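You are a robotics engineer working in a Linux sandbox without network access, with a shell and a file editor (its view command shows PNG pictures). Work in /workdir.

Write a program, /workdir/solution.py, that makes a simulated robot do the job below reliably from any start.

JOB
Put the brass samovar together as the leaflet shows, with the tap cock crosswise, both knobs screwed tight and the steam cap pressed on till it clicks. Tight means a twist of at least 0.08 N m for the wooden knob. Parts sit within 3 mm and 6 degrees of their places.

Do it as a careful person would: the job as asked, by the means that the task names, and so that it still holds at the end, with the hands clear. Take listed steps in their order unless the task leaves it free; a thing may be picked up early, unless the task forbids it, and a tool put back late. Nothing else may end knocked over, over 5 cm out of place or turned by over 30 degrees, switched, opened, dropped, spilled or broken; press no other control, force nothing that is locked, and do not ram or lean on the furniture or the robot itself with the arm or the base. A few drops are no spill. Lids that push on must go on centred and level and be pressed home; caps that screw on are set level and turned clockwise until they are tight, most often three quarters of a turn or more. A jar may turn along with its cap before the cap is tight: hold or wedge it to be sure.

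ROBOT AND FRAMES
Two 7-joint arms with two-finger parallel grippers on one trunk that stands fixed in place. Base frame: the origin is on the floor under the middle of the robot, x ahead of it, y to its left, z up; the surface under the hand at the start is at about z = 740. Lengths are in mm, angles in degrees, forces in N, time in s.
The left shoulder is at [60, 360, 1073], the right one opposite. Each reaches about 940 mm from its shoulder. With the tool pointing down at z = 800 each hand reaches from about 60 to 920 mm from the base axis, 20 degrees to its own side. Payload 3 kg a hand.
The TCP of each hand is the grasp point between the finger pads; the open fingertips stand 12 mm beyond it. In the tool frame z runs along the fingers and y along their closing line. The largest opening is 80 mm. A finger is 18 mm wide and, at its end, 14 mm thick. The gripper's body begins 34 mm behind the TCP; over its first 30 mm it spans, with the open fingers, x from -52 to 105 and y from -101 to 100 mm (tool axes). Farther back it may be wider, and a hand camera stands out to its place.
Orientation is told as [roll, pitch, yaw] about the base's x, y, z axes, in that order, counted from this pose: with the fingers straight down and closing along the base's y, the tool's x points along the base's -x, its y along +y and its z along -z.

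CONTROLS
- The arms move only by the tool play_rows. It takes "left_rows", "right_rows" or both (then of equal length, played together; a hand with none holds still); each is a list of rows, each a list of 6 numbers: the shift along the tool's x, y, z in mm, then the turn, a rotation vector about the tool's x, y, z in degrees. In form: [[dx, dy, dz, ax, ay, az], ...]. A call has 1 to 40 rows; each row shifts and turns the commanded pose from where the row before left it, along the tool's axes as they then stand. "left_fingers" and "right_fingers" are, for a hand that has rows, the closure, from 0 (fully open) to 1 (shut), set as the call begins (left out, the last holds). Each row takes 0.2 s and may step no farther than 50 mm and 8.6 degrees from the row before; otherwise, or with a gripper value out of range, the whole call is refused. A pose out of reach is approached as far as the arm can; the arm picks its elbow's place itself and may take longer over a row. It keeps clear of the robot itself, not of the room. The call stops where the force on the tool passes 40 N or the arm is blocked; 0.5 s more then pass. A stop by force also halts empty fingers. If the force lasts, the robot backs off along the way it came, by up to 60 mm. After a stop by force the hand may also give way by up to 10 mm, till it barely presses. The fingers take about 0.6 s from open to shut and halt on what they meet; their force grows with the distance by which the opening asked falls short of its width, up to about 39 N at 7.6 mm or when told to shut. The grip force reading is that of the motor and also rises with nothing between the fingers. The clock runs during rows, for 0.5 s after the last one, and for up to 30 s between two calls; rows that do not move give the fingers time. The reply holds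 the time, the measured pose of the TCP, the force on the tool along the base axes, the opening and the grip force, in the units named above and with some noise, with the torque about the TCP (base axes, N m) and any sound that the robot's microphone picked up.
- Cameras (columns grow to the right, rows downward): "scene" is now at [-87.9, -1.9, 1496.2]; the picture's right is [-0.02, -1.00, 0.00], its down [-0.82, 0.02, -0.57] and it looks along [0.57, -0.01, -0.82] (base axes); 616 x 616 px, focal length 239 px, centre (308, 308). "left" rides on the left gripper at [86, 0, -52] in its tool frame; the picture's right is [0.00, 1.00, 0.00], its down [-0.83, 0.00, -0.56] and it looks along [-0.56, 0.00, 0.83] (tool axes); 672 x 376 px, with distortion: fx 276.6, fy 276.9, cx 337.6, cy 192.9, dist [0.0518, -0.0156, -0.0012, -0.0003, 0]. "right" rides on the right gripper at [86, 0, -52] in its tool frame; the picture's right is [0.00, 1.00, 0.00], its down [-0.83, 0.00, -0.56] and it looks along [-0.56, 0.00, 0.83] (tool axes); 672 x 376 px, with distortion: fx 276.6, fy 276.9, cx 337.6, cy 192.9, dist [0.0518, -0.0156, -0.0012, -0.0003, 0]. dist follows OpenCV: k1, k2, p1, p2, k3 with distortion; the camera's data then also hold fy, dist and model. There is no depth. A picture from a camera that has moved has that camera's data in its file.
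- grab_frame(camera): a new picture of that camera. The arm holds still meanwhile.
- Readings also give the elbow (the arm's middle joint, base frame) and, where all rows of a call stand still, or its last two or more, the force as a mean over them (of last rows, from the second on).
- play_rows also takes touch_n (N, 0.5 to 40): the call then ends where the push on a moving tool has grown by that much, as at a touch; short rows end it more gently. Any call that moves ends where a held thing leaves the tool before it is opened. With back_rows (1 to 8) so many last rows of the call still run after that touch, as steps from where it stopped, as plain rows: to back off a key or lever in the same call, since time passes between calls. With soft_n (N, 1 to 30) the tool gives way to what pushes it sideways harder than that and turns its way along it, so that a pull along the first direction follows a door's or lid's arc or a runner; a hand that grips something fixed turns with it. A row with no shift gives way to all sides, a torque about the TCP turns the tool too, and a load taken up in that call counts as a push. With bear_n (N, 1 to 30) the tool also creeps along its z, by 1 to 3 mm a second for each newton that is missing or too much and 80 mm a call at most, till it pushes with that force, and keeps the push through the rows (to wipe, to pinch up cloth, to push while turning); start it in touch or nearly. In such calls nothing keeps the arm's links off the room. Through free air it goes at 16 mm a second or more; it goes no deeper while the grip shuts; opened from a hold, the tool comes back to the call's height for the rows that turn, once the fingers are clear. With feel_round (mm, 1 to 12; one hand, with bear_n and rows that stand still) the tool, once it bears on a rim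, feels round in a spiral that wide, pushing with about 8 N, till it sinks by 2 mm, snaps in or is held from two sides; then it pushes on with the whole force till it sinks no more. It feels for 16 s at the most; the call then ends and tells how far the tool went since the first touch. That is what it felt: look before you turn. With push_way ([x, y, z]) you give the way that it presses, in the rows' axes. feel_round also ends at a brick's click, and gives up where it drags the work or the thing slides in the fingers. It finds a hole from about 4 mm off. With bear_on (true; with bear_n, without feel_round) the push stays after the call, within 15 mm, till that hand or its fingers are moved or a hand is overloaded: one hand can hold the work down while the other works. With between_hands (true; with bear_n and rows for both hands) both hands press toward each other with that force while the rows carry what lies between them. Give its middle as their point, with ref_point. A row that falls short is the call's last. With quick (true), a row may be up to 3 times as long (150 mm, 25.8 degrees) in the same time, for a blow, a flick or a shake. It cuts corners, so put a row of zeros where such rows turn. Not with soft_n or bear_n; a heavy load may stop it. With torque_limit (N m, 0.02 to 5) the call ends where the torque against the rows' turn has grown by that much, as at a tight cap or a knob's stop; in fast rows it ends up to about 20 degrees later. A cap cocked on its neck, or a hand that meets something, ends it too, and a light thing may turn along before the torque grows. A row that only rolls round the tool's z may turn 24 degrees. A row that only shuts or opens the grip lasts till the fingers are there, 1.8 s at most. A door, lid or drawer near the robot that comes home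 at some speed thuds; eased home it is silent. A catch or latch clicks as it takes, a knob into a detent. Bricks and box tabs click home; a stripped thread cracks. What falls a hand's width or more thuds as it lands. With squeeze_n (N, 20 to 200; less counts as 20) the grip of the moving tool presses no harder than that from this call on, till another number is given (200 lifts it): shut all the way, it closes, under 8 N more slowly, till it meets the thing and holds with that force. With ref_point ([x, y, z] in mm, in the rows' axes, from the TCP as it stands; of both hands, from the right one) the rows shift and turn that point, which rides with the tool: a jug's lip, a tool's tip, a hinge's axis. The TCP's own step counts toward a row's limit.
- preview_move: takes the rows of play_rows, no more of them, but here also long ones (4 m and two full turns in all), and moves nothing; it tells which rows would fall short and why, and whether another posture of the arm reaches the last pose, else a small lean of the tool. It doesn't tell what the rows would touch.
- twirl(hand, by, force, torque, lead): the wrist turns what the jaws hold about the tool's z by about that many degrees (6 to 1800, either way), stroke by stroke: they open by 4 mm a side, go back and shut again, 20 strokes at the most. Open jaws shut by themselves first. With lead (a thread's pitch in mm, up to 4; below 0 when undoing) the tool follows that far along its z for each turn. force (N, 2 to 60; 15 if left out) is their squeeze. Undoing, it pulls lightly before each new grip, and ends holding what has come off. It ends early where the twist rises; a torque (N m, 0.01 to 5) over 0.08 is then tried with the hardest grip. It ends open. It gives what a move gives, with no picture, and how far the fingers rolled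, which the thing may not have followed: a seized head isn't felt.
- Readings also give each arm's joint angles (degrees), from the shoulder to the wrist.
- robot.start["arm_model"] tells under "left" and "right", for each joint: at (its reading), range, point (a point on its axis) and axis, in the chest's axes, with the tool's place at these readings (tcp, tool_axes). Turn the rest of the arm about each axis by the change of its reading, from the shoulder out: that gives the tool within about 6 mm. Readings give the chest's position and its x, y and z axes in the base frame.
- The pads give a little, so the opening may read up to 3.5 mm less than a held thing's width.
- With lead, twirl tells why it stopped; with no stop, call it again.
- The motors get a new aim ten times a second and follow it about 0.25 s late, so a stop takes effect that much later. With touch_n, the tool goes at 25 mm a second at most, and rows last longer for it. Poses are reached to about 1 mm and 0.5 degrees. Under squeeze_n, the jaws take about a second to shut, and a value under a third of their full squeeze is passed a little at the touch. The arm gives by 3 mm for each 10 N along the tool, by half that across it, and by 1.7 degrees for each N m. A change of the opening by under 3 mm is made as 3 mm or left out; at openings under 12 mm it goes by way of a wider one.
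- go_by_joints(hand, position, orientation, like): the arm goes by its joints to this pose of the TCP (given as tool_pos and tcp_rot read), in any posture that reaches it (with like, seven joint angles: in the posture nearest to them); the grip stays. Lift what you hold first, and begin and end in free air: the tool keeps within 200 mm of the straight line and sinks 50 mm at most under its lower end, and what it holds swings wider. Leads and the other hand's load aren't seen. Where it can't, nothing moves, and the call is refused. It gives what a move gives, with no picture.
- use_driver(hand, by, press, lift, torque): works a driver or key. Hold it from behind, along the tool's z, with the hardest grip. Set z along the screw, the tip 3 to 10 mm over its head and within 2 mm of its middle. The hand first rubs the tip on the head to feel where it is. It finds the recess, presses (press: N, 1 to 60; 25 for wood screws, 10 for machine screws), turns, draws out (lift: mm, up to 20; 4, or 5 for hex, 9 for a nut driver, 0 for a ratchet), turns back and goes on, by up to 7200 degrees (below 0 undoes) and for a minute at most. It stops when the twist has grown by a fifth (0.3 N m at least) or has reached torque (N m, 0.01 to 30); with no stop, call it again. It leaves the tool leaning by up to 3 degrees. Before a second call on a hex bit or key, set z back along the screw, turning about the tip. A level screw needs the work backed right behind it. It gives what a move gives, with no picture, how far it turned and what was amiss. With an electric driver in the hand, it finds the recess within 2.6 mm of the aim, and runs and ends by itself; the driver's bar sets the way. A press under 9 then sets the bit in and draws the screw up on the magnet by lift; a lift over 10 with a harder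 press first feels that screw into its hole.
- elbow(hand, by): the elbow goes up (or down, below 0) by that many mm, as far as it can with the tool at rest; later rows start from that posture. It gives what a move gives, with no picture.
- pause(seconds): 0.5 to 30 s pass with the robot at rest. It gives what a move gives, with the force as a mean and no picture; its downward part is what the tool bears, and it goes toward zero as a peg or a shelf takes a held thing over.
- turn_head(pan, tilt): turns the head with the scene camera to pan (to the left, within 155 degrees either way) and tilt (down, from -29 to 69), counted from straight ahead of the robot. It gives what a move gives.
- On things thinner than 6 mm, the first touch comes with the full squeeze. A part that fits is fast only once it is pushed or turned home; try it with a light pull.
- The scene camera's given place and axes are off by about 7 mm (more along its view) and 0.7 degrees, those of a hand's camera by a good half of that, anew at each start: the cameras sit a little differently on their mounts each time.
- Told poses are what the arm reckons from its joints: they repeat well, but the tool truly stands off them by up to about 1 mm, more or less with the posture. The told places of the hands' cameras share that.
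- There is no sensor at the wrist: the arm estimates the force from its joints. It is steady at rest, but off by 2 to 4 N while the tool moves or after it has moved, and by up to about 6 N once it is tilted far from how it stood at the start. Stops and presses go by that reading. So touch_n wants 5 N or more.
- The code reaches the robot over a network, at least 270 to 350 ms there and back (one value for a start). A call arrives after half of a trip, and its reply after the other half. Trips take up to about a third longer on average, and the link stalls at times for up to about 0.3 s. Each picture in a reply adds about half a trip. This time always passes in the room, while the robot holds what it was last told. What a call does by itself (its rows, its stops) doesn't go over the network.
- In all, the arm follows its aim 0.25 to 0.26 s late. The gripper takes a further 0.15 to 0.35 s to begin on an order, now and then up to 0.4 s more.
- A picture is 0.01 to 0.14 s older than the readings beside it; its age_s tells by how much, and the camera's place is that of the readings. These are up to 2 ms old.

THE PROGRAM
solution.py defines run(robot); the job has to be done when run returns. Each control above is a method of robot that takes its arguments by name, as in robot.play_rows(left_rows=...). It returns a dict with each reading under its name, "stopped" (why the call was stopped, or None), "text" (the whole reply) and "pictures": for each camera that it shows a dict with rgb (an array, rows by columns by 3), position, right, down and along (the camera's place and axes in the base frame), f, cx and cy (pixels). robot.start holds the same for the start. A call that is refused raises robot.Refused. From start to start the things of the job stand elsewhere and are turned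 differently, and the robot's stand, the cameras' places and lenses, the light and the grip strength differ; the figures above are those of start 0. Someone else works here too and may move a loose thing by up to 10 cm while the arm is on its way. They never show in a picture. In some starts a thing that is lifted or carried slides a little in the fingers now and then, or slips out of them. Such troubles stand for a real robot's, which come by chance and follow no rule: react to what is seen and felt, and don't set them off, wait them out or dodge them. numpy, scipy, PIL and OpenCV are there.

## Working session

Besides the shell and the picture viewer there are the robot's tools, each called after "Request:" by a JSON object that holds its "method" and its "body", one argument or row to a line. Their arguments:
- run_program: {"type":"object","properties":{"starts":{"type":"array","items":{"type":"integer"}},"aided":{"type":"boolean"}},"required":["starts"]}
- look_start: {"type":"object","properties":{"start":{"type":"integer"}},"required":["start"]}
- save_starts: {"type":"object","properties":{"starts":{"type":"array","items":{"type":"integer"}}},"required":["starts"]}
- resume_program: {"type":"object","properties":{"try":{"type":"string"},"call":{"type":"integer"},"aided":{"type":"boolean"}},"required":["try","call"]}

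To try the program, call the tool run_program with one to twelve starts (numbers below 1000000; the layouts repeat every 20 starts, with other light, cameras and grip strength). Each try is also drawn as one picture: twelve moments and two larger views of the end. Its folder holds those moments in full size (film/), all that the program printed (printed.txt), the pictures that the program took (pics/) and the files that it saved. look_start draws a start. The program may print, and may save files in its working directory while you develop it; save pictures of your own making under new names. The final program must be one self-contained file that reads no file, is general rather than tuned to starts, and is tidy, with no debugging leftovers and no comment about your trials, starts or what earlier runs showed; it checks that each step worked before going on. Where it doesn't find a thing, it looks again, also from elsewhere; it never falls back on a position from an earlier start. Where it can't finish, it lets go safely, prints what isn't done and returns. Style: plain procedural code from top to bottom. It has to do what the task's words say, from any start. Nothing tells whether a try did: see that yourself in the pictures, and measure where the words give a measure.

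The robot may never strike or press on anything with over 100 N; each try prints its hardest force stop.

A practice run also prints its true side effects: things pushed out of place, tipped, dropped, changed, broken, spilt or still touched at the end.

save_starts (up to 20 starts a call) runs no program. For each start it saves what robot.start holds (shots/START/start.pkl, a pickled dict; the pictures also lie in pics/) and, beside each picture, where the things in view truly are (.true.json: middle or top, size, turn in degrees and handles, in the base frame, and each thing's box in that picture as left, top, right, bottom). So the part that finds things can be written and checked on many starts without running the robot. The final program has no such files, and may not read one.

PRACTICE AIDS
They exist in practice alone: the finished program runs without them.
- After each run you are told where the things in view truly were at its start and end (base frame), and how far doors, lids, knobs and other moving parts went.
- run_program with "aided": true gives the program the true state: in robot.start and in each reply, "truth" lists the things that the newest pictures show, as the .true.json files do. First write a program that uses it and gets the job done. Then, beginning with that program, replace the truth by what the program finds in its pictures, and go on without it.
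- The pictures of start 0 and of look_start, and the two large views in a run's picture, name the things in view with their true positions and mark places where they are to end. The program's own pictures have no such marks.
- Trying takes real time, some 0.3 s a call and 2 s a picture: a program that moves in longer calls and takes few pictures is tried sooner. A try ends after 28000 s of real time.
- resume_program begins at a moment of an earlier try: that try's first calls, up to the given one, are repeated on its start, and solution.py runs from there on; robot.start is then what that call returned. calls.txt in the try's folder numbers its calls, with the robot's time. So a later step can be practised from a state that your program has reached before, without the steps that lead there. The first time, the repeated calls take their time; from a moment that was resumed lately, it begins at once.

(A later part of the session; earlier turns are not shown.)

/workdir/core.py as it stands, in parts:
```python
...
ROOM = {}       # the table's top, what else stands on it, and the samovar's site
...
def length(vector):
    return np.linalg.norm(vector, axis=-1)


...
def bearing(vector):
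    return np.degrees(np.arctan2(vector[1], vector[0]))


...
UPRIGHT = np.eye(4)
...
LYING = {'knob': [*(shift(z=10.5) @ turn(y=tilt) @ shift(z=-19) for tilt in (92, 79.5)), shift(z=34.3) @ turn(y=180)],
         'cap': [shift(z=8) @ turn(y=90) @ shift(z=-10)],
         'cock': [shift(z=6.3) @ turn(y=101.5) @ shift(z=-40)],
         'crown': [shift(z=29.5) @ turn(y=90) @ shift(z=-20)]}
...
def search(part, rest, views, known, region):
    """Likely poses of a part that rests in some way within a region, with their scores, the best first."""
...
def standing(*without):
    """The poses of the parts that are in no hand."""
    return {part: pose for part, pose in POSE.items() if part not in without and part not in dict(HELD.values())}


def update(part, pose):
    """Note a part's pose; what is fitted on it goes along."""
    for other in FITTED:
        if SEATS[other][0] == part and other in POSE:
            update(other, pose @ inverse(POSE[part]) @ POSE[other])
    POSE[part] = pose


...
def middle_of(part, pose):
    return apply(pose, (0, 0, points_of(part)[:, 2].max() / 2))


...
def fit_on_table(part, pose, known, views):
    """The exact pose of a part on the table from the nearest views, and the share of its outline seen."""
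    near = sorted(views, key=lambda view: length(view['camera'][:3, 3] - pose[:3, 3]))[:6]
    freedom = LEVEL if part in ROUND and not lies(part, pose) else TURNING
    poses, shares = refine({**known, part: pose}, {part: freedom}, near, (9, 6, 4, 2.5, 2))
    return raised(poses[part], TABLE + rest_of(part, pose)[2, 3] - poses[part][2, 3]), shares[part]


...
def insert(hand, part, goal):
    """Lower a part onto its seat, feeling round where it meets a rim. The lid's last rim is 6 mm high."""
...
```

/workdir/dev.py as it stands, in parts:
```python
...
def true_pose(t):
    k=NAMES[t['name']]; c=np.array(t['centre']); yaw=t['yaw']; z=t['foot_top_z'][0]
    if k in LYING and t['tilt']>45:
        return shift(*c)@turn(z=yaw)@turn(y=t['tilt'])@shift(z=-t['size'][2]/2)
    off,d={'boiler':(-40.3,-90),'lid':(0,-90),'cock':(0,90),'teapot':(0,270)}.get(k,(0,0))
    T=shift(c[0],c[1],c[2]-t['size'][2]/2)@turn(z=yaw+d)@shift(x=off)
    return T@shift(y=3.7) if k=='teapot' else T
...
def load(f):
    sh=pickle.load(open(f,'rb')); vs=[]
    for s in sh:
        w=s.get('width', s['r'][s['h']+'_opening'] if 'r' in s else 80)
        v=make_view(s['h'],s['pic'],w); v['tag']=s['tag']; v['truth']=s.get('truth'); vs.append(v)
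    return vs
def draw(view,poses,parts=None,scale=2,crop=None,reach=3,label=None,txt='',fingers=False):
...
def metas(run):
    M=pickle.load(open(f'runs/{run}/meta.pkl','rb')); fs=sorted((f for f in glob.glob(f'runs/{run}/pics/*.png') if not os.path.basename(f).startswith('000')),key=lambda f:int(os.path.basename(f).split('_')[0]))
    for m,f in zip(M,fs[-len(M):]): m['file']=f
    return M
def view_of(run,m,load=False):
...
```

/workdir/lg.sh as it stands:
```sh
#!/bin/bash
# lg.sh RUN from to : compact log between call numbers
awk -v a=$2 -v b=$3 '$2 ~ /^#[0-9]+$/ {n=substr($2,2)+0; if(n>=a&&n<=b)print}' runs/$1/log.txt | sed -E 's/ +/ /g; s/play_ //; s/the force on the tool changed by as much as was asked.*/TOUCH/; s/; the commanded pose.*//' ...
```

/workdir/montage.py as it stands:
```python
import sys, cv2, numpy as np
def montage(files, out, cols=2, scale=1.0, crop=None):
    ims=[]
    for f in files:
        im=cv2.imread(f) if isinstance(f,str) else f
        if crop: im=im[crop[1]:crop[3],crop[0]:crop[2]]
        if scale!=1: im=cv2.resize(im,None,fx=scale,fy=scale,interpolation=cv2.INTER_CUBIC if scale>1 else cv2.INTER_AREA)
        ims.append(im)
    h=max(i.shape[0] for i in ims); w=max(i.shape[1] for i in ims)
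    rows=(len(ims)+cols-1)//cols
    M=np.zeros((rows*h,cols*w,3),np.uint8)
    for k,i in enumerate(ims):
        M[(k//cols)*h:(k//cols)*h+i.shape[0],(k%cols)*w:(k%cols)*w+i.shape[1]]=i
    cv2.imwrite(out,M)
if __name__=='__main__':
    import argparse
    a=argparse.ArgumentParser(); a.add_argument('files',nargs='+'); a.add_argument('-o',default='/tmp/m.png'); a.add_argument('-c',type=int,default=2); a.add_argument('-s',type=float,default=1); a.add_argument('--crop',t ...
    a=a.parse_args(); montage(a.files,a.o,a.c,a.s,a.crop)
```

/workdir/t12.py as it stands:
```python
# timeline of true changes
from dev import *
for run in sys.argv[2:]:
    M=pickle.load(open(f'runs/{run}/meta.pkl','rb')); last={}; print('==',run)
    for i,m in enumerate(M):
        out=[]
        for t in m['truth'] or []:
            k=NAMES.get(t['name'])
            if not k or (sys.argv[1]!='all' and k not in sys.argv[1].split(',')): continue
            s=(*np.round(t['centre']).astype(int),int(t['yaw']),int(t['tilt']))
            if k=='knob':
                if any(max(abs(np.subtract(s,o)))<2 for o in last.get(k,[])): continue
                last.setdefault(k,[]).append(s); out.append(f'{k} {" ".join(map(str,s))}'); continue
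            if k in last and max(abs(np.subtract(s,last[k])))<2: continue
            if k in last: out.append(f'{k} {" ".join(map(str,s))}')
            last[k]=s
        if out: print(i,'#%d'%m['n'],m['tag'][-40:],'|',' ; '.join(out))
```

```bash
cd /workdir; cat > /tmp/t.py <<'E'
import sys; sys.path.insert(0,'/workdir')
from dev import *
import core
ims=[]
for run,rng in (('017_start126',range(17,25)),('017_start130',range(17,25))):
    M=metas(run); R,_=pickle.load(open(f'runs/{run}/room.pkl','rb')); ROOM.update(R)
    vs=[view_of(run,M[i]) for i in rng]
    t=[t for v in vs for t in v['truth'] if 'crown' in t['name']][-1]; print(t); c=np.array(t['centre'])
    P=true_pose(t)
    known=standing('crown','cock','teapot lid','knob 1','knob 2','cap','grate')
    for rest in [UPRIGHT,*LYING['crown']]:
        for sc,p in search('crown',rest,vs,known,ROOM['top']): 
            q,sh=fit_on_table('crown',p,known,vs); print(round(sc,2),middle_of('crown',p).round(),round(bearing(p[:3,2])),'->',middle_of('crown',q).round(),round(bearing(q[:3,2])),round(sh,2))
    for v in sorted(vs,key=lambda v:length(v['camera'][:3,3]-c))[:3]: ims.append(draw(v,{'crown':P},scale=4,crop=330,reach=0))
cv2.imwrite('/tmp/m.png',np.vstack([np.hstack(ims[:3]),np.hstack(ims[3:])]))
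E
python3 /tmp/t.py
```

```text
{'name': 'samovar crown', 'centre': [653.0, -334.0, 769.0], 'size': [59.0, 59.0, 40.0], 'yaw': -104.0, 'tilt': 87, 'foot_top_z': [738.0, 800.0]}
0.27 [ 652. -332.  760.] 0 -> [ 652. -334.  760.] 0 0.18
0.59 [ 654. -334.  770.] 60 -> [ 654. -334.  770.] 62 0.38
{'name': 'samovar crown', 'centre': [617.0, -362.0, 769.0], 'size': [59.0, 59.0, 40.0], 'yaw': -32.0, 'tilt': 87, 'foot_top_z': [730.0, 808.0]}
0.23 [ 614. -360.  760.] 0 -> [ 615. -361.  760.] 0 0.18
0.07 [574. 108. 760.] 0 -> [577. 109. 760.] 0 0.07
0.54 [ 616. -360.  770.] -120 -> [ 618. -361.  770.] -118 0.37
```

View /tmp/m.png

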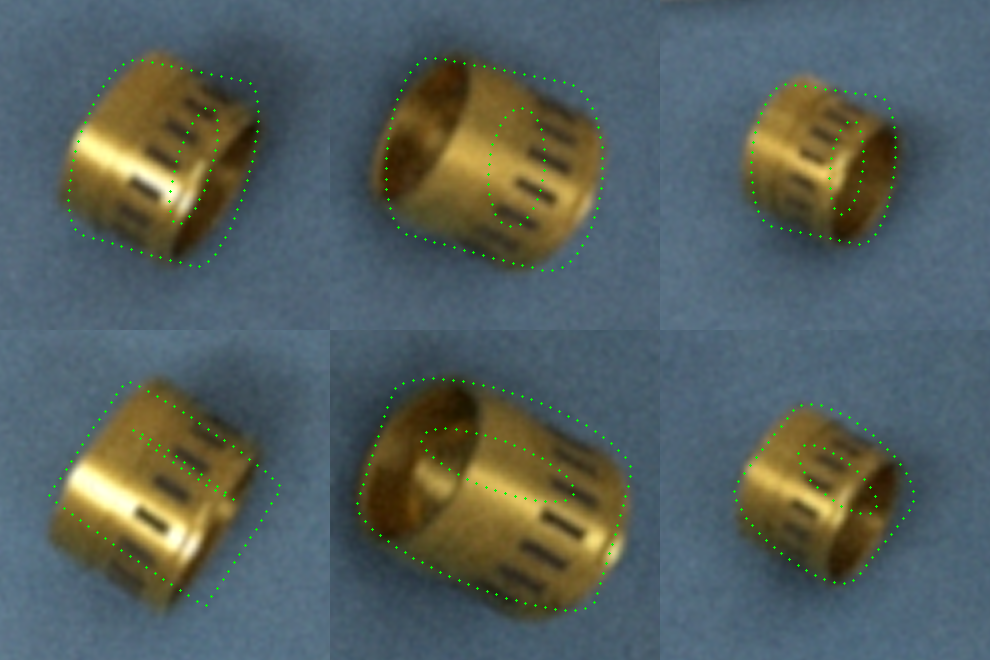

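```bash
cd /workdir; grep -n -E "'stopped'" runs/017_start126/log.txt | grep -v -E "changed by as much|twist|torque" | cut -c1-330 | head; python3 - <<'E'
import pickle
M=pickle.load(open('/workdir/runs/017_start126/meta.pkl','rb'))
for i in range(150,360):
    t=[t for t in M[i]['truth'] or [] if t['name'] in ('tap cock','samovar boiler')]
    s=[(x['name'][-4:],x['centre'],x['yaw']) for x in t]
    if any('cock' in x[0] for x in s) and s!=globals().get('last'): print(i,M[i]['n'],M[i]['tag'][-40:],s); last=s
E
```

```text
2420:  2664 #1056         . play_ l 2 {'left_fingers': 0.11250000000000004} <640.8 0.3 971.1 y135.6 l5.1> F [ 1.3  1.3 -1. ] o 71.2 j [12, 23, -3] -12 {'stopped': 'stopped in row 1 (left hand): the force on the tool passed its limit at 40 N (the readings are from after the stop); the commanded pose is now the measured one', 'sto
150 557 take_stock: [('iler', [602.0, 0.0, 878.0], -89.0), ('cock', [520.0, -1.0, 855.0], -88.0)]
158 583 take_stock: [('iler', [602.0, 0.0, 878.0], -89.0), ('cock', [521.0, -1.0, 855.0], -88.0)]
212 719 take_stock: [('iler', [603.0, 0.0, 878.0], -89.0), ('cock', [521.0, -1.0, 855.0], -88.0)]
293 927 take_stock: [('iler', [603.0, 0.0, 878.0], -90.0), ('cock', [521.0, -1.0, 855.0], -88.0)]
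347 1062 take_stock: [('iler', [602.0, -2.0, 878.0], -89.0), ('cock', [520.0, -3.0, 855.0], -78.0)]
```

```bash
cd /workdir; python3 t12.py knob,cap 017_start124 | cut -c1-200 | head -60; grep -n -E "TEST|TROUBLE|>rearrange|>fit|<inspect|<press|<screw" runs/017_start124/log.txt | cut -c1-150 | uniq -f3 | head -70
```

```text
== 017_start124
0 #4 take_stock: | knob 698 -11 751 -160 92 ; knob 681 -55 751 0 92
31 #99 e_site:/rearrange:knob 2/hand_over:right | knob 699 -66 829 -90 45
33 #114 ite:/rearrange:knob 1/locate:left,knob 1 | knob 600 382 757 -30 0
36 #128 re_site:/rearrange:knob 1/hand_over:left | knob 701 -53 830 90 45
38 #144 prepare_site:/locate:left,foot | knob 439 -199 757 -30 0
80 #324 ut_right:left,knob 1/inspect:left,knob 1 | knob 625 -78 942 -27 0
87 #357 ut_right:left,knob 2/inspect:left,knob 2 | knob 616 -77 942 -35 0 ; knob 626 38 942 -46 0
173 #571 take_stock: | cap 406 298 748 -9 89
184 #602 fit:cap/rearrange:cap/hand_over:left | cap 543 -294 887 -19 44
186 #618 fit:cap/find_seat:right,cap | cap 641 -340 751 -116 0
188 #622 fit:cap/locate:right,cap | cap 575 -287 752 -118 1
189 #624 fit:cap/locate:right,cap | cap 572 -284 751 -117 0
203 #679 ap/put_right:right,cap/inspect:right,cap | cap 676 -25 936 -149 0
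208 #698 lid/put_right:right,lid/inspect:left,lid | knob 624 -78 942 -29 0 ; knob 621 38 942 -39 0 ; cap 678 -19 936 -142 0
128:    82 #33  TEST cock
264:   170 #70   >rearrange crown
294:   224 #84   >rearrange knob 2
348:   295 #111   >rearrange knob 1
433:   411 #155  >fit grate
474:   460 #176  >fit boiler
519:   520 #200    <inspect (True True)
520:   520 #200  >fit cock
521:   520 #200   >rearrange cock
630:   672 #259    <inspect (True True)
631:   672 #259  >fit lid
681:   735 #283    <inspect (True True)
682:   735 #283  >fit knob 1
765:   983 #319   <screw_tight True
776:   995 #325    <inspect (True True)
777:   995 #325  >fit knob 2
851:  1212 #352   <screw_tight True
869:  1235 #364     !TROUBLE the knob 2 is not on the lid
870:  1235 #364    !TROUBLE the knob 2 is not on the lid
871:  1235 #364   !TROUBLE the knob 2 is not on the lid
1038:  1347 #422  >fit knob 2
1039:  1347 #422   >rearrange knob 2
1051:  1367 #426     !TROUBLE the knob 2 is not where it was
1052:  1367 #426    !TROUBLE the knob 2 is not where it was
1053:  1367 #426   !TROUBLE the knob 2 is not where it was
1218:  1477 #483  >fit knob 2
1219:  1477 #483   >rearrange knob 2
1231:  1496 #487     !TROUBLE the knob 2 is not where it was
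1232:  1496 #487    !TROUBLE the knob 2 is not where it was
1233:  1496 #487   !TROUBLE the knob 2 is not where it was
1407:  1612 #547  >fit knob 2
1415:  1631 #551    <inspect (True True)
1416:  1631 #551  >fit cap
1417:  1631 #551   >rearrange cap
1447:  1672 #565     !TROUBLE the right hand was stopped on its way (stopped in row 15 (right hand): the held thing left the tool; the commanded pose 
1448:  1672 #565    !TROUBLE the right hand was stopped on its way (stopped in row 15 (right hand): the held thing left the tool; the commanded pose i
1449:  1672 #565   !TROUBLE the right hand was stopped on its way (stopped in row 15 (right hand): the held thing left the tool; the commanded pose is
1501:  1713 #586  >fit cap
1502:  1713 #586   >rearrange cap
1574:  1821 #623    !TROUBLE the cap is not where it was
1575:  1821 #623   !TROUBLE the cap is not where it was
1624:  1860 #644  >fit cap
1667:  1913 #664    TEST cap
1670:  1916 #665    <press False
1681:  1932 #674    <press True
1682:  1932 #674   <press_cap True
1693:  1944 #680    <inspect (True True)
1694:  1944 #680  >fit lid
1702:  1953 #684    <inspect (True False)
1724:  1988 #699    <inspect (True True)
1725:  1988 #699  >fit cock
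1735:  2006 #705    <inspect (True True)
1736:  2006 #705  >fit crown
1785:  2069 #730    <inspect (True True)
1786:  2069 #730  >fit teapot
1834:  2130 #755    <inspect (True True)
1835:  2130 #755  >fit teapot lid
1882:  2191 #780    <inspect (True True)
1883:  2191 #780  >fit cock
1891:  2200 #784    <inspect (True True)
```

```bash
cd /workdir; ./lg.sh 017_start124 352 364 260 | grep -E "refine|snap|inspect"; echo; ./lg.sh 017_start124 421 426 220 | grep -E "knob|cap" | tail -32; echo;  ./lg.sh 017_start124 610 624 200; grep -E "#(62[0-3]) +search" runs/017_start124/log.txt | cut -c1-200
```

```text
 1216 #354 >inspect left knob 2
 1220 #356 snap 87 left
 1226 #358 snap 88 left
 1226 #358 refine 2 knob 2 0.07 <617.8 34.0 922.5 y138.9 l1.4> d[ 0.5 -3.7 -1.5] lid 0.46 <621.0 -19.7 913.5 y-177.0 l0.0> d[-0.1 0.2 0.5]
 1228 #360 snap 89 left
 1232 #362 snap 90 left
 1235 #364 snap 91 left
 1235 #364 refine 3 knob 2 0.11 <620.8 38.2 921.6 y138.7 l3.4> d[ 3.4 0.5 -2.4] lid 0.38 <620.8 -19.6 912.9 y-177.3 l0.0> d[-0.3 0.3 -0.1]

 1347 #422 >identify knob 2 [24] {..} arr(225, 390)
 1347 #422 refine 6 knob 2 0.40 <458.0 141.7 739.9 y0.1 l0.0> d[ 1.7 0.7 -0.1]
 1347 #422 refine 6 knob 2 0.53 <460.5 140.5 774.0 y-178.8 l0.0> d[ 0.5 -0.7 -0.3]
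 1347 #422 >identify cap [24] {..} arr(225, 390)
 1347 #422 >fit knob 2
 1347 #422 >rearrange knob 2
 1347 #422 >locate left knob 2
 1367 #426 >identify knob 2 (view view) {..} arr(225, 390) <460.5 140.5 774.3 y-178.8 l0.0>
 1367 #426 refine 2 knob 2 0.25 <460.0 141.1 774.9 y-178.1 l0.0> d[-0.5 0.6 0.6]
 1367 #426 !TROUBLE the knob 2 is not where it was
 1367 #426 !TROUBLE the knob 2 is not where it was
 1367 #426 !TROUBLE the knob 2 is not where it was

 1779 #610 . r 3 <542.8 -320.2 911.4 y-89.2 l44.6> F [ 1.1 0.3 -1.8] o 14.6 j [-3, -5, -139] -138 
 1786 #611 . l 30 {'left_fingers': 0.0} <431.7 520.7 1079.3 y180.0 l0.1> F [ 1.9 -1.1 -1.2] o 79.8 j [14, -34, -8] -23 
 1786 #611 >set_aside right
 1786 #611 >set_down right <640.0 -340.0 740.0 y180.0 l0.0>
 1791 #612 . r 19 <640.3 -339.9 795.1 y180.0 l0.1> F [ 0.7 0.5 -0.7] o 14.6 j [16, -14, -8] 2 
 1791 #612 >lower right <640.0 -340.0 740.0 y180.0 l0.0>
 1796 #613 . r 22 {'touch_n': 6} <639.7 -340.2 762.2 y-179.9 l0.1> F [1.8 1.4 0.5] o 14.6 j [15, -12, -9] 2 {'stopped': "stopped in row 19 (right hand): TOUCH
 1796 #613 <lower 1.69
 1796 #613 >release right
 1797 #614 . r 2 {'right_fingers': 0.655} <639.8 -340.2 762.2 y180.0 l0.1> F [1.9 1.4 0.7] o 27.4 j [15, -12, -9] 2 
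 1799 #615 . r 5 <639.7 -340.6 807.4 y-179.9 l0.1> F [ 1.8 0. -0.4] o 27.4 j [16, -14, -8] 2 
 1799 #615 >find_seat right cap
 1804 #616 . r 21 {'right_fingers': 0.0} <677.7 -17.2 1003.8 y-61.0 l0.3> F [ 0.2 0.6 -0.4] o 79.9 j [25, 5, -88] -90 
 1804 #617 snap 186 right
 1810 #618 . r 24 {'right_fingers': 0.0} <678.0 -17.2 1003.6 y118.8 l0.4> F [0.8 0.2 0.2] o 79.9 j [46, -22, 83] 90 
 1810 #619 snap 187 right
 1810 #619 refine 2 lid 0.66 <621.2 -19.6 911.8 y175.2 l0.0> d[ 0.5 0.1 -1.2]
 1810 #619 refine 2 ('vent',) lid 0.75 <621.5 -19.7 913.2 y175.2 l0.0> d[ 0.3 -0.2 1.4]
 1810 #619 <find_seat <677.3 -24.5 924.0 y175.2 l0.0>
 1810 #619 >locate right cap
 1815 #620 . r 14 {'right_fingers': 0.0} <640.1 -340.2 832.9 y92.0 l0.0> F [0.9 0.4 0.2] o 79.9 j [32, -29, 73] 90 
 1815 #621 snap 188 right
 1821 #622 . r 24 {'right_fingers': 0.0} <640.4 -340.1 833.5 y-88.0 l0.4> F [ 1.3 -0.3 0.4] o 79.9 j [-2, 4, -88] -90 
 1821 #623 snap 189 right
 1821 #623 >identify cap (view view) {..} arr(225, 390) <640.0 -340.0 740.0 y180.0 l0.0>
 1821 #623 refine 2 cap 0.36 <572.0 -284.4 738.7 y5.4 l0.0> d[-0.5 1.8 -1.3]
 1821 #623 refine 2 cap 0.35 <572.1 -284.3 738.6 y-4.6 l0.0> d[-0.1 1. -1.4]
 1821 #623 refine 2 cap 0.00 <640.0 -340.0 740.0 y180.0 l0.0> d[0. 0. 0.]
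 1821 #623 !TROUBLE the cap is not where it was
 1821 #623 !TROUBLE the cap is not where it was
 1821 #623 >let_go
 1824 #624 . pause r 0 {'seconds': 1.5} <640.3 -340.2 833.7 y-88.1 l0.3> F [ 1.2 -0.3 0.5] o 79.9 j [-2, 4, -87] -90 
  1821 #623     search cap ((0.37 <572.5 -286.2 740.0 y0.0 l0.0>) (0.36 <572.2 -285.3 740.0 y0.0 l0.0>))
  1821 #623     search cap ((0.30 <568.7 -277.5 748.0 y-60.0 l90.0>) (0.26 <576.5 -292.3 748.0 y120.0 l90.0>))
```

```bash
cd /workdir; ./lg.sh 017_start124 338 354 330 | grep -v refine; for r in 124 126 127 128 129 131 133 134 135; do echo -n "$r: "; grep -E ">inspect|refine.* lid " runs/017_start$r/log.txt | grep -A1 -E ">inspect.*(lid|knob|cap)$" | grep -v "teapot" | grep refine | sed -E 's/.*refine . ([a-z]+( [12])?) ([0-9.]+) .*(lid [0-9.]+ <[^y]*y([-0-9.]+)).*/\1 \3 y\5/; s/.*refine . lid ([0-9.]+) <[^y]*y([-0-9.]+).*boiler [0-9.]+ <[^y]*y([-0-9.]+).*/LID \1 y\2 b\3/' | tr '\n' '|'; echo; done
```

```text
 1028 #338 . l 2 {'left_fingers': 1.0} <599.2 381.2 770.8 y119.7 l0.1> F [0.1 0. 0.8] o 19.6 j [-1, -1, -64] -63 
 1030 #339 . l 4 <599.5 381.3 796.3 y119.7 l0.1> F [ 0.6 -0.2 -1.9] o 19.6 j [-1, -2, -64] -63 
 1030 #339 >insert left knob 2 <617.3 37.6 924.0 y138.4 l0.0>
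 1030 #339 >hover left <617.3 37.6 924.0 y138.4 l0.0> 17
 1036 #340 . l 26 <617.4 37.2 1001.7 y108.5 l0.1> F [ 0.9 0.8 -0.8] o 19.5 j [19, 12, -38] -41 
 1038 #341 . l 9 {'touch_n': 7} <617.2 37.8 971.7 y108.5 l0.1> F [ 1.1 1.3 -0.6] o 19.5 j [19, 12, -38] -42 
 1038 #341 >lower left <617.3 37.6 924.0 y138.4 l0.0> 6
 1041 #342 . l 13 {'touch_n': 6} <617.4 37.7 962.2 y108.5 l0.1> F [ 1.3 -0.6 1. ] o 19.5 j [19, 12, -38] -42 {'stopped': "stopped in row 8 (left hand): TOUCH
 1041 #342 <lower 7.25
 1041 #342 >screw_tight left
 1060 #343 . twirl l 0 {'by': 360, 'force': 15, 'torque': 0.13, 'lead': 0.8} <616.2 38.7 961.0 y-71.6 l0.4> F [0.8 0.2 0. ] o 31.6 j [-9, 44, -206] -221 {'fingers rolled': 360.0, 'strokes': 3} 
 1061 #344 . l 2 <617.2 37.8 960.9 y-71.6 l0.2> F [ 0.5 0.7 -0.7] o 31.6 j [-9, 44, -206] -222 
 1089 #345 . twirl l 0 {'by': 360, 'force': 15, 'torque': 0.13, 'lead': 0.8} <617.5 37.2 959.8 y-71.7 l0.0> F [ 0.2 -0.5 -1.5] o 31.6 j [-10, 45, -206] -222 {'fingers rolled': 360.0, 'strokes': 3} 
 1090 #346 . l 2 <617.4 37.2 959.8 y-71.7 l0.0> F [ 0.1 -0.4 -1.4] o 31.6 j [-10, 45, -206] -222 
 1118 #347 . twirl l 0 {'by': 360, 'force': 15, 'torque': 0.13, 'lead': 0.8} <617.6 37.5 957.7 y-71.9 l0.2> F [ 1.1 0.9 -0.5] o 31.6 j [-10, 46, -205] -222 {'fingers rolled': 360.0, 'strokes': 3} 
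 1146 #348 . twirl l 0 {'by': 360, 'force': 15, 'torque': 0.13, 'lead': 0.8} <617.3 37.7 957.3 y-71.7 l0.4> F [ 1.6 0.8 -1.6] o 31.6 j [-11, 47, -205] -222 {'fingers rolled': 360.0, 'strokes': 3} 
 1147 #349 . l 2 <617.3 37.5 957.2 y-71.7 l0.3> F [ 0. 0.1 -1. ] o 31.6 j [-10, 47, -205] -222 
 1175 #350 . twirl l 0 {'by': 360, 'force': 15, 'torque': 0.13, 'lead': 0.8} <616.6 37.5 956.4 y-71.7 l0.1> F [-0.4 0.1 -0.4] o 31.6 j [-11, 47, -205] -222 {'fingers rolled': 360.0, 'strokes': 3} 
 1176 #351 . l 2 <617.7 37.5 956.3 y-71.8 l0.1> F [-0.2 0. -1.1] o 31.6 j [-11, 47, -205] -222 
 1212 #352 . twirl l 0 {'by': 360, 'force': 15, 'torque': 0.13, 'lead': 0.8} <619.9 37.8 955.9 y-22.2 l0.4> F [ 0.9 0.9 -0.5] o 31.6 j [-4, 39, -158] -172 {'stopped': 'the twist at the wrist rose to the torque asked for', 'fingers rolled': 317.0, 'strokes': 4} clock: 1212.5
 1212 #352 <screw_tight True
 1212 #352 >release left
 1214 #353 . l 2 {'left_fingers': 0.4425} <620.0 38.2 955.9 y-22.2 l0.4> F [ 0.7 2.8 -1.8] o 44.4 j [-4, 39, -159] -172 
 1216 #354 . l 5 <619.1 37.5 1001.2 y-22.2 l0.4> F [-0.4 -0.2 -1.1] o 44.7 j [-5, 40, -160] -172 
 1216 #354 >put_right left knob 2
 1216 #354 >inspect left knob 2
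124:    735 #283     refine 2  lid 0.72 <621.8 -19.6 911.9 y-177.5 l0.7> d[ 0.2  0.1 -1.1] boiler 0.74 <621.3 -20.0 792.8 y-179.9 l0.0> d[-0.2 -0.3 -1.2]|  1944 #680     refine 2  cap 0.74 <676.7 -25.2 922.6 y-30.8 l1.1> d[-0.7 -0.7 -1.4] lid 0.80 <620.9 -20.4 912.2 y174.8 l0.0> d[-0.5 -0.8 -0.8]|  1953 #684     refine 2  lid 0.70 <621.4 -20.3 912.1 y174.8 l0.0> d[ 0.5  0.2 -0.9] boiler 0.74 <621.9 -20.4 792.9 y-178.2 l0.0> d[ 0.6 -0.4 -1.1]|  1988 #699     refine 2  lid 0.57 <622.0 -20.6 912.7 y-178.4 l0.2> d[ 0.1 -0.2 -0.3] boiler 0.76 <621.0 -20.7 793.7 y-178.1 l0.0> d[-0.9 -0.4 -0.3]|
126:    748 #294     refine 2  lid 0.81 <641.5 0.9 912.8 y-177.3 l0.3> d[ 0.1  0.5 -0.2] boiler 0.77 <641.4 0.5 793.8 y-179.8 l0.0> d[-0.1  0.1 -0.2]|  1496 #472     refine 2  cap 0.88 <697.9 -4.2 923.7 y-124.4 l2.7> d[ 1.7 -0.8 -0.3] lid 0.70 <642.3 -0.4 913.5 y175.7 l0.0> d[ 1.9 -0.7  0.5]|  1505 #476     refine 2  lid 0.70 <642.3 -0.2 912.8 y176.1 l0.1> d[-0.1  0.2 -0.2] boiler 0.78 <641.5 -0.3 794.0 y-179.3 l0.0> d[ 0.1 -0.7 -0. ]|  1532 #489     refine 2  lid 0.69 <641.6 0.2 912.8 y-179.2 l0.1> d[ 0.1  0.5 -0.2] boiler 0.80 <641.6 -0.2 793.9 y-179.4 l0.0> d[ 0.1  0.1 -0.1]|
127:    650 #293     refine 2  lid 0.70 <642.4 -0.7 912.0 y-176.7 l0.3> d[ 0.9  0.  -1. ] boiler 0.61 <641.6 -0.8 793.0 y179.3 l0.0> d[ 0.  -0.2 -1. ]|  1314 #446     refine 2  cap 0.66 <697.3 2.6 922.0 y154.3 l1.0> d[ 0.6 -0.2 -2. ] lid 0.65 <641.3 -1.8 912.3 y-176.3 l0.0> d[ 0.2  0.3 -0.7]|  1322 #450     refine 2  lid 0.56 <641.6 -1.5 911.4 y-176.1 l0.2> d[ 0.3  0.4 -1.6] boiler 0.59 <640.7 -1.3 792.6 y-179.4 l0.0> d[-0.8 -0.5 -1.4]|  1358 #466     refine 2  lid 0.75 <640.3 -0.3 912.3 y-179.0 l0.2> d[-0.4  1.  -0.7] boiler 0.81 <640.7 -0.7 793.3 y-178.9 l0.0> d[ 0.   0.6 -0.7]|
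128:    929 #363     refine 2  lid 0.49 <600.3 -21.5 913.0 y175.0 l0.8> d[0.3 0.1 0. ] boiler 0.61 <600.0 -21.9 793.6 y-179.5 l0.0> d[-0.2 -0.3 -0.4]|   962 #377     refine 2  lid 0.62 <600.4 -20.0 911.7 y-177.2 l0.4> d[ 0.4  1.9 -1.3] boiler 0.60 <601.2 -20.2 793.0 y-178.9 l0.0> d[ 1.2  1.8 -1. ]|  1726 #562     refine 2  cap 0.62 <656.4 -20.4 922.7 y-134.4 l2.0> d[-0.1  1.5 -1.3] lid 0.63 <600.8 -22.0 913.3 y-179.4 l0.0> d[0.7 0.4 0.3]|  1734 #566     refine 2  lid 0.48 <601.0 -21.7 912.6 y-179.4 l0.5> d[ 0.2  0.3 -0.4] boiler 0.61 <600.5 -22.3 793.4 y-177.9 l0.0> d[-0.7 -2.1 -0.6]|
129:    762 #308     refine 2  lid 0.62 <622.9 -20.8 911.5 y-178.2 l0.5> d[ 1.2  0.3 -1.5] boiler 0.74 <621.7 -21.1 792.7 y-179.9 l0.0> d[ 0.1  0.1 -1.3]|  1549 #504     refine 2  cap 0.79 <677.0 -19.0 924.1 y-32.4 l3.1> d[-0.7 -0.3  0.1] lid 0.52 <621.4 -20.8 912.7 y-177.7 l0.0> d[-0.1  0.2 -0.3]|  1602 #530     refine 2  cap 0.69 <678.3 -20.6 922.8 y178.8 l4.1> d[ 1.3 -1.6 -1.2] lid 0.55 <622.2 -20.4 912.7 y-179.3 l0.0> d[ 0.7  0.3 -0.3]|  1627 #541     refine 2  cap 0.73 <678.3 -20.2 923.0 y172.9 l4.0> d[-0.   0.4 -0.1] lid 0.50 <622.4 -20.3 912.6 y-179.1 l0.0> d[ 0.2  0.1 -0.4]|  1644 #546     refine 2  lid 0.58 <623.5 -21.4 911.7 y-179.1 l0.2> d[ 1.1 -1.2 -1.3] boiler 0.71 <622.4 -21.4 792.7 y178.7 l0.0> d[ 0.7 -0.3 -1.3]|
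131:    664 #258     refine 2  lid 0.79 <621.3 40.8 912.1 y-177.9 l0.9> d[ 1.1 -0.2 -0.9] boiler 0.71 <620.4 40.7 793.1 y-180.0 l0.0> d[ 0.2 -0.3 -0.9]|  1558 #484     refine 2  cap 0.81 <675.0 41.0 923.2 y150.7 l1.2> d[-0.3 -0.3 -0.8] lid 0.68 <618.9 39.5 912.1 y-179.1 l0.0> d[-0.2  0.3 -0.9]|  1567 #488     refine 2  lid 0.70 <619.2 40.0 911.9 y-178.7 l0.2> d[ 0.2  0.5 -1.1] boiler 0.70 <620.1 40.1 793.2 y-178.9 l0.0> d[-0.3 -0.6 -0.8]|
133:    598 #253     refine 2  lid 0.75 <623.0 19.7 911.7 y-174.2 l0.2> d[ 0.8  0.1 -1.3] boiler 0.75 <622.1 19.6 792.7 y179.9 l0.0> d[-0.   0.1 -1.3]|   633 #269     refine 2  lid 0.83 <622.4 19.3 912.3 y-177.2 l0.6> d[ 0.3 -0.3 -0.7] boiler 0.76 <621.5 19.2 793.1 y179.8 l0.0> d[-0.6 -0.4 -0.9]|  1353 #434     refine 2  cap 0.82 <677.7 25.5 922.2 y-38.8 l1.9> d[ 1.   0.6 -1.8] lid 0.71 <621.7 19.8 912.1 y-174.7 l0.0> d[ 1.1  0.2 -0.9]|  1370 #439     refine 2  lid 0.64 <621.5 20.1 911.7 y-174.5 l0.3> d[-0.2  0.3 -1.3] boiler 0.62 <620.6 19.8 792.7 y-179.5 l0.0> d[-0.9  0.6 -1.3]|  1397 #452     refine 2  lid 0.64 <620.5 20.1 911.7 y-179.8 l0.3> d[-0.1  0.3 -1.3] boiler 0.66 <620.9 19.8 792.8 y-177.2 l0.0> d[ 0.3  0.  -1.2]|
134:    578 #220     refine 2  lid 0.58 <619.5 -39.5 912.6 y-177.8 l0.6> d[ 0.5  0.6 -0.4] boiler 0.63 <619.1 -40.1 792.5 y179.4 l0.0> d[ 0.1 -0.1 -1.5]|  1364 #388     refine 2  cap 0.83 <675.5 -41.4 922.2 y178.9 l2.7> d[ 0.3  0.7 -1.8] lid 0.71 <619.3 -39.7 912.0 y177.7 l0.0> d[ 0.6  0.1 -1. ]|  1373 #392     refine 2  lid 0.59 <619.5 -39.3 912.6 y177.7 l1.0> d[ 0.2  0.4 -0.4] boiler 0.73 <620.3 -39.9 792.5 y-177.8 l0.0> d[ 1.3  0.3 -1.5]|  1411 #408     refine 2  lid 0.60 <620.9 -40.6 911.6 y-177.7 l0.4> d[ 0.6 -0.7 -1.4] boiler 0.73 <620.9 -40.2 792.9 y-177.8 l0.0> d[ 0.5 -0.3 -1.1]|
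135:    538 #210     refine 2  lid 0.71 <621.1 -21.1 911.9 y-177.0 l0.1> d[-0.1  0.2 -1.1] boiler 0.75 <621.3 -21.4 792.9 y180.0 l0.0> d[ 0.3 -0.  -1.1]|  1337 #413     refine 2  cap 0.77 <677.6 -16.3 923.7 y137.4 l1.4> d[ 1.   0.1 -0.3] lid 0.64 <621.9 -19.4 913.4 y-176.7 l0.0> d[1.  0.1 0.4]|  1356 #419     refine 2  lid 0.62 <621.7 -21.3 912.2 y-176.8 l0.3> d[-0.2 -1.9 -0.8] boiler 0.76 <620.9 -21.8 793.0 y-179.5 l0.0> d[-0.4 -0.4 -1. ]|
```

```bash
cd /workdir; python3 t12.py cock 017_start128 | cut -c1-200 | head -40; grep -n -E "TEST|TROUBLE|>rearrange|>fit|<inspect|>grasp.*cock|refine [0-9] +cock|spout_end [0-9]" runs/017_start128/log.txt | cut -c1-190 | uniq -f3 | sed -n '/>fit cock/,$p' | head -60
```

```text
== 017_start128
17 #55 take_stock: | cock 638 247 749 -175 101
57 #220 fit:cock/rearrange:cock/hand_over:left | cock 660 264 901 -180 32
59 #239 fit:cock/find_seat:right,cock | cock 560 -420 769 180 0
64 #256 t:cock/insert_cock:right/spout_end:right | cock 479 -21 882 89 0
65 #258 t:cock/insert_cock:right/spout_end:right | cock 479 -22 872 89 0
66 #260 t:cock/insert_cock:right/spout_end:right | cock 479 -22 865 89 0
67 #265 /put_right:right,cock/inspect:right,cock | cock 479 -22 855 89 0
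70 #290 take_stock: | cock 699 321 769 90 0
83 #326 fit:cock/insert_cock:left/spout_end:left | cock 479 -23 882 93 1
84 #328 fit:cock/insert_cock:left/spout_end:left | cock 479 -23 872 93 1
85 #330 fit:cock/insert_cock:left/spout_end:left | cock 479 -23 865 93 1
86 #335 ck/put_right:left,cock/inspect:left,cock | cock 479 -23 855 92 0
108 #447 ut_right:left,knob 1/inspect:left,knob 1 | cock 480 -28 855 95 0
115 #489 _right:right,knob 2/inspect:right,knob 2 | cock 480 -26 855 93 0
134 #582 ght,cock/insert_cock:left/spout_end:left | cock 479 -28 879 92 0
135 #584 ght,cock/insert_cock:left/spout_end:left | cock 479 -27 869 93 0
136 #586 ght,cock/insert_cock:left/spout_end:left | cock 479 -27 861 93 1
137 #591 k/put_right:right,cock/inspect:left,cock | cock 480 -28 855 92 0
196 #769 ght,cock/insert_cock:left/spout_end:left | cock 481 -29 878 92 2
197 #771 ght,cock/insert_cock:left/spout_end:left | cock 480 -29 868 92 0
198 #773 ght,cock/insert_cock:left/spout_end:left | cock 480 -29 861 92 0
199 #778 k/put_right:right,cock/inspect:left,cock | cock 479 -30 855 92 0
546:   536 #204  >fit cock
547:   536 #204   >rearrange cock
556:   546 #208      refine 2  cock 0.69 <635.8 276.5 754.0 y96.1 l78.5> d[ 1.4  0.2 -0.3]
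557:   546 #208      refine 2  cock 0.11 <642.8 217.0 753.7 y-84.2 l78.5> d[-1.5 -3.3 -0.6]
558:   546 #208      refine 2  cock 0.68 <635.8 276.5 754.0 y96.2 l78.5> d[ 0.6  1.4 -0.3]
559:   546 #208      refine 2  cock 0.09 <647.5 217.8 752.8 y-76.1 l78.5> d[ 2.4 -1.4 -1.4]
560:   546 #208      refine 2  cock 0.67 <635.9 276.6 754.0 y96.0 l78.5> d[ 1.3  0.9 -0.3]
563:   546 #208     >grasp left cock <-1.3 0.0 4.0 y0.0 l90.0> 11.40
566:   553 #210      refine 1  cock 0.76 <635.4 276.5 754.1 y96.0 l78.5> d[-0.5 -0.1 -0.1]
582:   580 #221     refine 2  cock 0.72 <659.0 281.1 876.1 y-89.6 l31.8> d[-1.2 -0.1 -0.5]
620:   641 #244     refine 2  cock 0.78 <559.2 -419.7 740.2 y91.2 l0.0> d[0.5 0.3 0.2]
621:   641 #244     refine 2  cock 0.78 <559.2 -419.7 740.2 y-88.8 l0.0> d[-0.8  0.3  0.2]
624:   641 #244    >grasp right cock <0.0 0.0 46.0 y-0.0 l25.0> 37
627:   644 #246     refine 1  cock 0.70 <558.8 -420.2 740.2 y-88.8 l0.0> d[-0.4 -0.5  0.2]
641:   665 #255    <spout_end 12.50
645:   668 #257    <spout_end 13.00
649:   670 #259    <spout_end 13.50
660:   685 #266     refine 2  cock 0.64 <478.2 -21.5 828.5 y179.5 l0.5> d[-0.6  0.8  2.5] boiler 0.58 <600.7 -21.7 793.3 y-179.7 l0.0> d[-0.2  0.1 -0.7]
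661:   685 #266    <inspect (False True)
664:   691 #267     >grasp left cock <0.0 0.0 46.0 y-0.0 l25.0> 37
668:   698 #270      refine 1  cock 0.31 <477.8 -22.2 829.0 y179.5 l0.5> d[-0.3 -0.8 -0.2]
750:   777 #306    refine 6  cock 0.80 <699.1 321.1 740.8 y-0.7 l0.0> d[ 0.3 -0.1  0.8]
784:   777 #306  >fit cock
801:   810 #314     refine 2  cock 0.76 <700.0 322.0 739.5 y-2.9 l0.0> d[-0.  -0.3 -0.5]
802:   810 #314     refine 2  cock 0.75 <700.0 322.0 739.6 y-2.9 l0.0> d[ 0.9  0.9 -0.4]
805:   810 #314    >grasp left cock <0.0 0.0 46.0 y180.0 l25.0> 37
808:   814 #316     refine 1  cock 0.83 <700.0 321.4 739.3 y-2.9 l0.0> d[ 0.1 -0.5 -0.7]
822:   835 #325    <spout_end 11.50
826:   838 #327    <spout_end 12.50
841:   854 #336     refine 2  cock 0.72 <478.8 -22.5 826.0 y1.4 l1.7> d[-0.3 -0.9  0. ] boiler 0.57 <601.7 -20.5 792.6 y-179.2 l0.0> d[-0.2  0.7 -1.4]
842:   854 #336    <inspect (True True)
843:   854 #336  >fit lid
876:   898 #352   TEST lidturn
896:   929 #363    <inspect (True False)
917:   962 #377    <inspect (True True)
918:   962 #377  >fit knob 1
919:   962 #377   >rearrange knob 1
1068:  1282 #448    <inspect (True True)
1069:  1282 #448  >fit knob 2
1163:  1555 #490    <inspect (True True)
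1164:  1555 #490  >fit cap
1165:  1555 #490   >rearrange cap
1295:  1726 #562    <inspect (True True)
1296:  1726 #562  >fit lid
1304:  1734 #566    <inspect (True True)
1305:  1734 #566  >fit cock
1312:  1743 #570     refine 2  cock 0.62 <478.4 -26.2 828.8 y3.2 l0.6> d[0.7 0.8 2.8] boiler 0.57 <600.3 -21.9 793.6 y-177.6 l0.0> d[-0.2  0.4 -0.4]
1313:  1743 #570    <inspect (False True)
1316:  1749 #571     >grasp left cock <0.0 0.0 46.0 y180.0 l25.0> 37
1319:  1754 #573      refine 1  cock 0.20 <478.1 -27.0 829.0 y3.2 l0.6> d[-0.3 -0.8 -0.2]
1332:  1768 #581     <spout_end 14.50
1340:  1773 #585     <spout_end 15.00
1351:  1789 #593     refine 2  cock 0.72 <479.4 -26.4 825.6 y1.2 l1.1> d[ 1.5  0.6 -0.4] boiler 0.58 <601.8 -20.8 792.2 y-177.3 l0.0> d[ 1.5  1.1 -1.8]
1352:  1789 #593    <inspect (True True)
1353:  1789 #593  >fit crown
1401:  1847 #617    <inspect (True True)
1402:  1847 #617  >fit teapot
1451:  1915 #643    <inspect (True True)
1452:  1915 #643  >fit teapot lid
1499:  1973 #668    <inspect (True True)
```

```bash
cd /workdir; for r in 124 126 127 128 129 130 131 132 133 134 135; do echo -n "$r: "; grep -A12 -E ">inspect.*cock$" runs/017_start$r/log.txt | grep -E "refine [23] +cock" | sed -E 's/.*cock ([0-9.]+) <([-0-9.]+) ([-0-9.]+) ([0-9.]+) y([-0-9.]+) l([0-9.]+)>.*boiler [0-9.]+ <[-0-9.]+ [-0-9.]+ ([0-9.]+) y([-0-9.]+).*/\1 \4 \7 \5 \8 \6/' | awk '{d=$4-$5; while(d>90)d-=180; while(d<-90)d+=180; printf "%s dz%.1f y%.1f l%s | ",$1,$2-$3-32,d,$6}'; echo; done; echo; for r in 124 126 127 128 129 130 131 132 133 134 135; do grep -A6 -E ">grasp" runs/017_start$r/log.txt | grep -E "refine 1"; done | sed -E 's/.*refine 1 +([a-z ]+[a-z])( [12])? ([0-9.]+) .*d\[(.*)\]/\1:\3 \4/' | awk -F: '{split($2,a," "); d=sqrt(a[2]^2+a[3]^2); n[$1]++; s[$1]=s[$1] sprintf("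 %.2f/%.1f",a[1],d)} END{for(k in n)print k,s[k]}' | cut -c1-420
```

```text
124: 0.74 dz0.9 y-0.1 l0.5 | 0.72 dz0.8 y-0.8 l1.1 | 0.74 dz0.1 y1.0 l0.7 | 
126: 0.74 dz0.5 y0.8 l1.3 | 0.71 dz0.5 y0.5 l1.2 | 
127: 0.71 dz1.7 y-8.3 l1.4 | 0.68 dz1.8 y0.3 l1.0 | 0.61 dz2.9 y2.7 l0.4 | 0.66 dz2.6 y4.6 l1.1 | 0.72 dz0.7 y-1.0 l2.3 | 
128: 0.64 dz3.2 y-0.8 l0.5 | 0.72 dz1.4 y0.6 l1.7 | 0.62 dz3.2 y0.8 l0.6 | 0.72 dz1.4 y-1.5 l1.1 | 0.50 dz3.2 y0.9 l1.7 | 0.67 dz4.5 y0.9 l1.3 | 0.62 dz3.8 y0.3 l1.8 | 0.58 dz3.4 y0.3 l2.5 | 0.63 dz0.2 y-1.5 l2.4 | 
129: 0.74 dz1.3 y-0.4 l1.0 | 0.63 dz1.7 y-0.3 l0.5 | 0.68 dz0.6 y1.3 l0.3 | 
130: 0.71 dz1.0 y0.6 l1.2 | 
131: 0.81 dz0.2 y-1.5 l0.4 | 0.69 dz1.7 y-1.4 l1.3 | 0.73 dz0.5 y-1.9 l1.5 | 
132: 0.73 dz1.4 y0.0 l1.0 | 
133: 0.73 dz1.5 y-0.2 l0.7 | 0.80 dz0.8 y0.0 l0.6 | 0.75 dz0.6 y-1.1 l0.4 | 
134: 0.74 dz0.7 y0.5 l2.0 | 0.72 dz0.9 y0.3 l1.4 | 0.66 dz-0.2 y2.5 l2.8 | 
135: 0.68 dz1.9 y-1.2 l0.5 | 0.62 dz1.7 y-0.8 l1.0 | 0.70 dz1.5 y0.9 l0.3 | 

crown  0.93/0.1 0.91/0.5 0.73/0.2 0.52/1.0 0.54/1.3 0.54/0.6 0.54/1.4 0.44/0.7 0.57/0.2 0.42/1.0 0.39/0.5 0.53/0.4 0.47/1.1 0.58/1.7 0.90/0.9 0.91/0.4 0.91/0.5 0.89/0.4 0.90/0.3 0.91/0.2 0.88/0.2 0.91/0.9 0.89/0.4 0.90/0.2 0.88/0.4
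cap  0.77/0.6 0.73/0.8 0.81/0.3 0.76/0.6 0.71/0.5 0.80/0.7 0.82/0.6 0.76/0.5 0.75/0.8 0.83/0.2 0.71/0.5 0.75/0.7 0.68/0.2 0.81/0.8 0.77/0.4 0.74/0.2 0.69/0.1 0.79/0.4 0.81/0.1 0.54/0.1 0.70/1.1
lid  0.81/0.7 0.50/0.9 0.78/0.3 0.73/0.3 0.58/0.1 0.77/1.5 0.59/1.4 0.54/0.3 0.75/0.7 0.40/1.8 0.59/0.6 0.68/0.8 0.76/0.3 0.75/0.2 0.48/1.3 0.81/0.9 0.73/0.3 0.69/0.5 0.55/0.2 0.84/0.5 0.77/0.7 0.48/0.7 0.75/0.1
cock  0.80/0.1 0.71/0.2 0.88/0.4 0.74/0.8 0.79/0.4 0.87/0.2 0.52/0.6 0.38/0.7 0.89/0.4 0.76/0.5 0.70/0.6 0.31/0.9 0.83/0.5 0.20/0.9 0.00/0.0 0.10/0.9 0.00/0.0 0.25/0.5 0.82/0.6 0.87/0.6 0.80/0.3 0.84/0.4 0.76/0.5 0.84/0.6 0.70/0.1 0.88/0.8 0.66/0.1 0.76/1.1 0.83/0.1
foot  0.69/0.2 0.75/0.2 0.75/0.3 0.76/0.5 0.72/0.3 0.78/0.2 0.73/0.6 0.76/0.3 0.76/0.2 0.72/0.3 0.77/0.3
teapot lid  0.80/0.2 0.84/0.1 0.82/0.3 0.83/0.9 0.81/0.3 0.83/0.5 0.82/0.0 0.83/0.5 0.83/0.4 0.78/0.3
knob  0.84/0.8 0.68/0.7 0.68/1.3 0.78/0.1 0.79/0.5 0.71/0.3 0.37/0.1 0.75/0.2 0.72/0.9 0.87/0.6 0.79/0.5 0.76/0.3 0.81/0.3 0.79/0.4 0.69/1.0 0.70/1.0 0.76/0.4 0.80/0.3 0.75/0.3 0.85/0.2 0.79/0.1 0.84/0.6 0.71/0.4 0.81/0.4 0.88/0.4 0.71/0.2 0.40/0.1 0.82/0.2 0.82/0.4 0.79/0.3 0.86/0.9 0.73/0.4 0.80/0.2 0.83/0.8 0.79/0.4 0.80/0.2 0.83/0.2 0.85/0.7 0.74/0.3 0.81/0.1 0.87/0.4 0.78/0.2 0.87/0.3 0.74/0.4 0.83/0.8 0.78/0.3 
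teapot  0.69/0.2 0.75/0.9 0.74/0.8 0.64/0.4 0.67/1.3 0.78/0.2 0.69/0.2 0.72/0.4 0.68/0.3
grate  0.92/0.5 0.91/0.1 0.86/0.1 0.92/0.7 0.90/0.2 0.87/0.3 0.92/0.3 0.92/0.4 0.87/0.5 0.91/0.2 0.92/0.5 0.00/0.0 0.92/0.4 0.91/0.1
boiler  0.59/0.3 0.61/0.0 0.65/0.1 0.66/0.4 0.63/0.0 0.66/0.5 0.62/0.2 0.62/0.2 0.64/0.1 0.58/0.0 0.55/0.7
```

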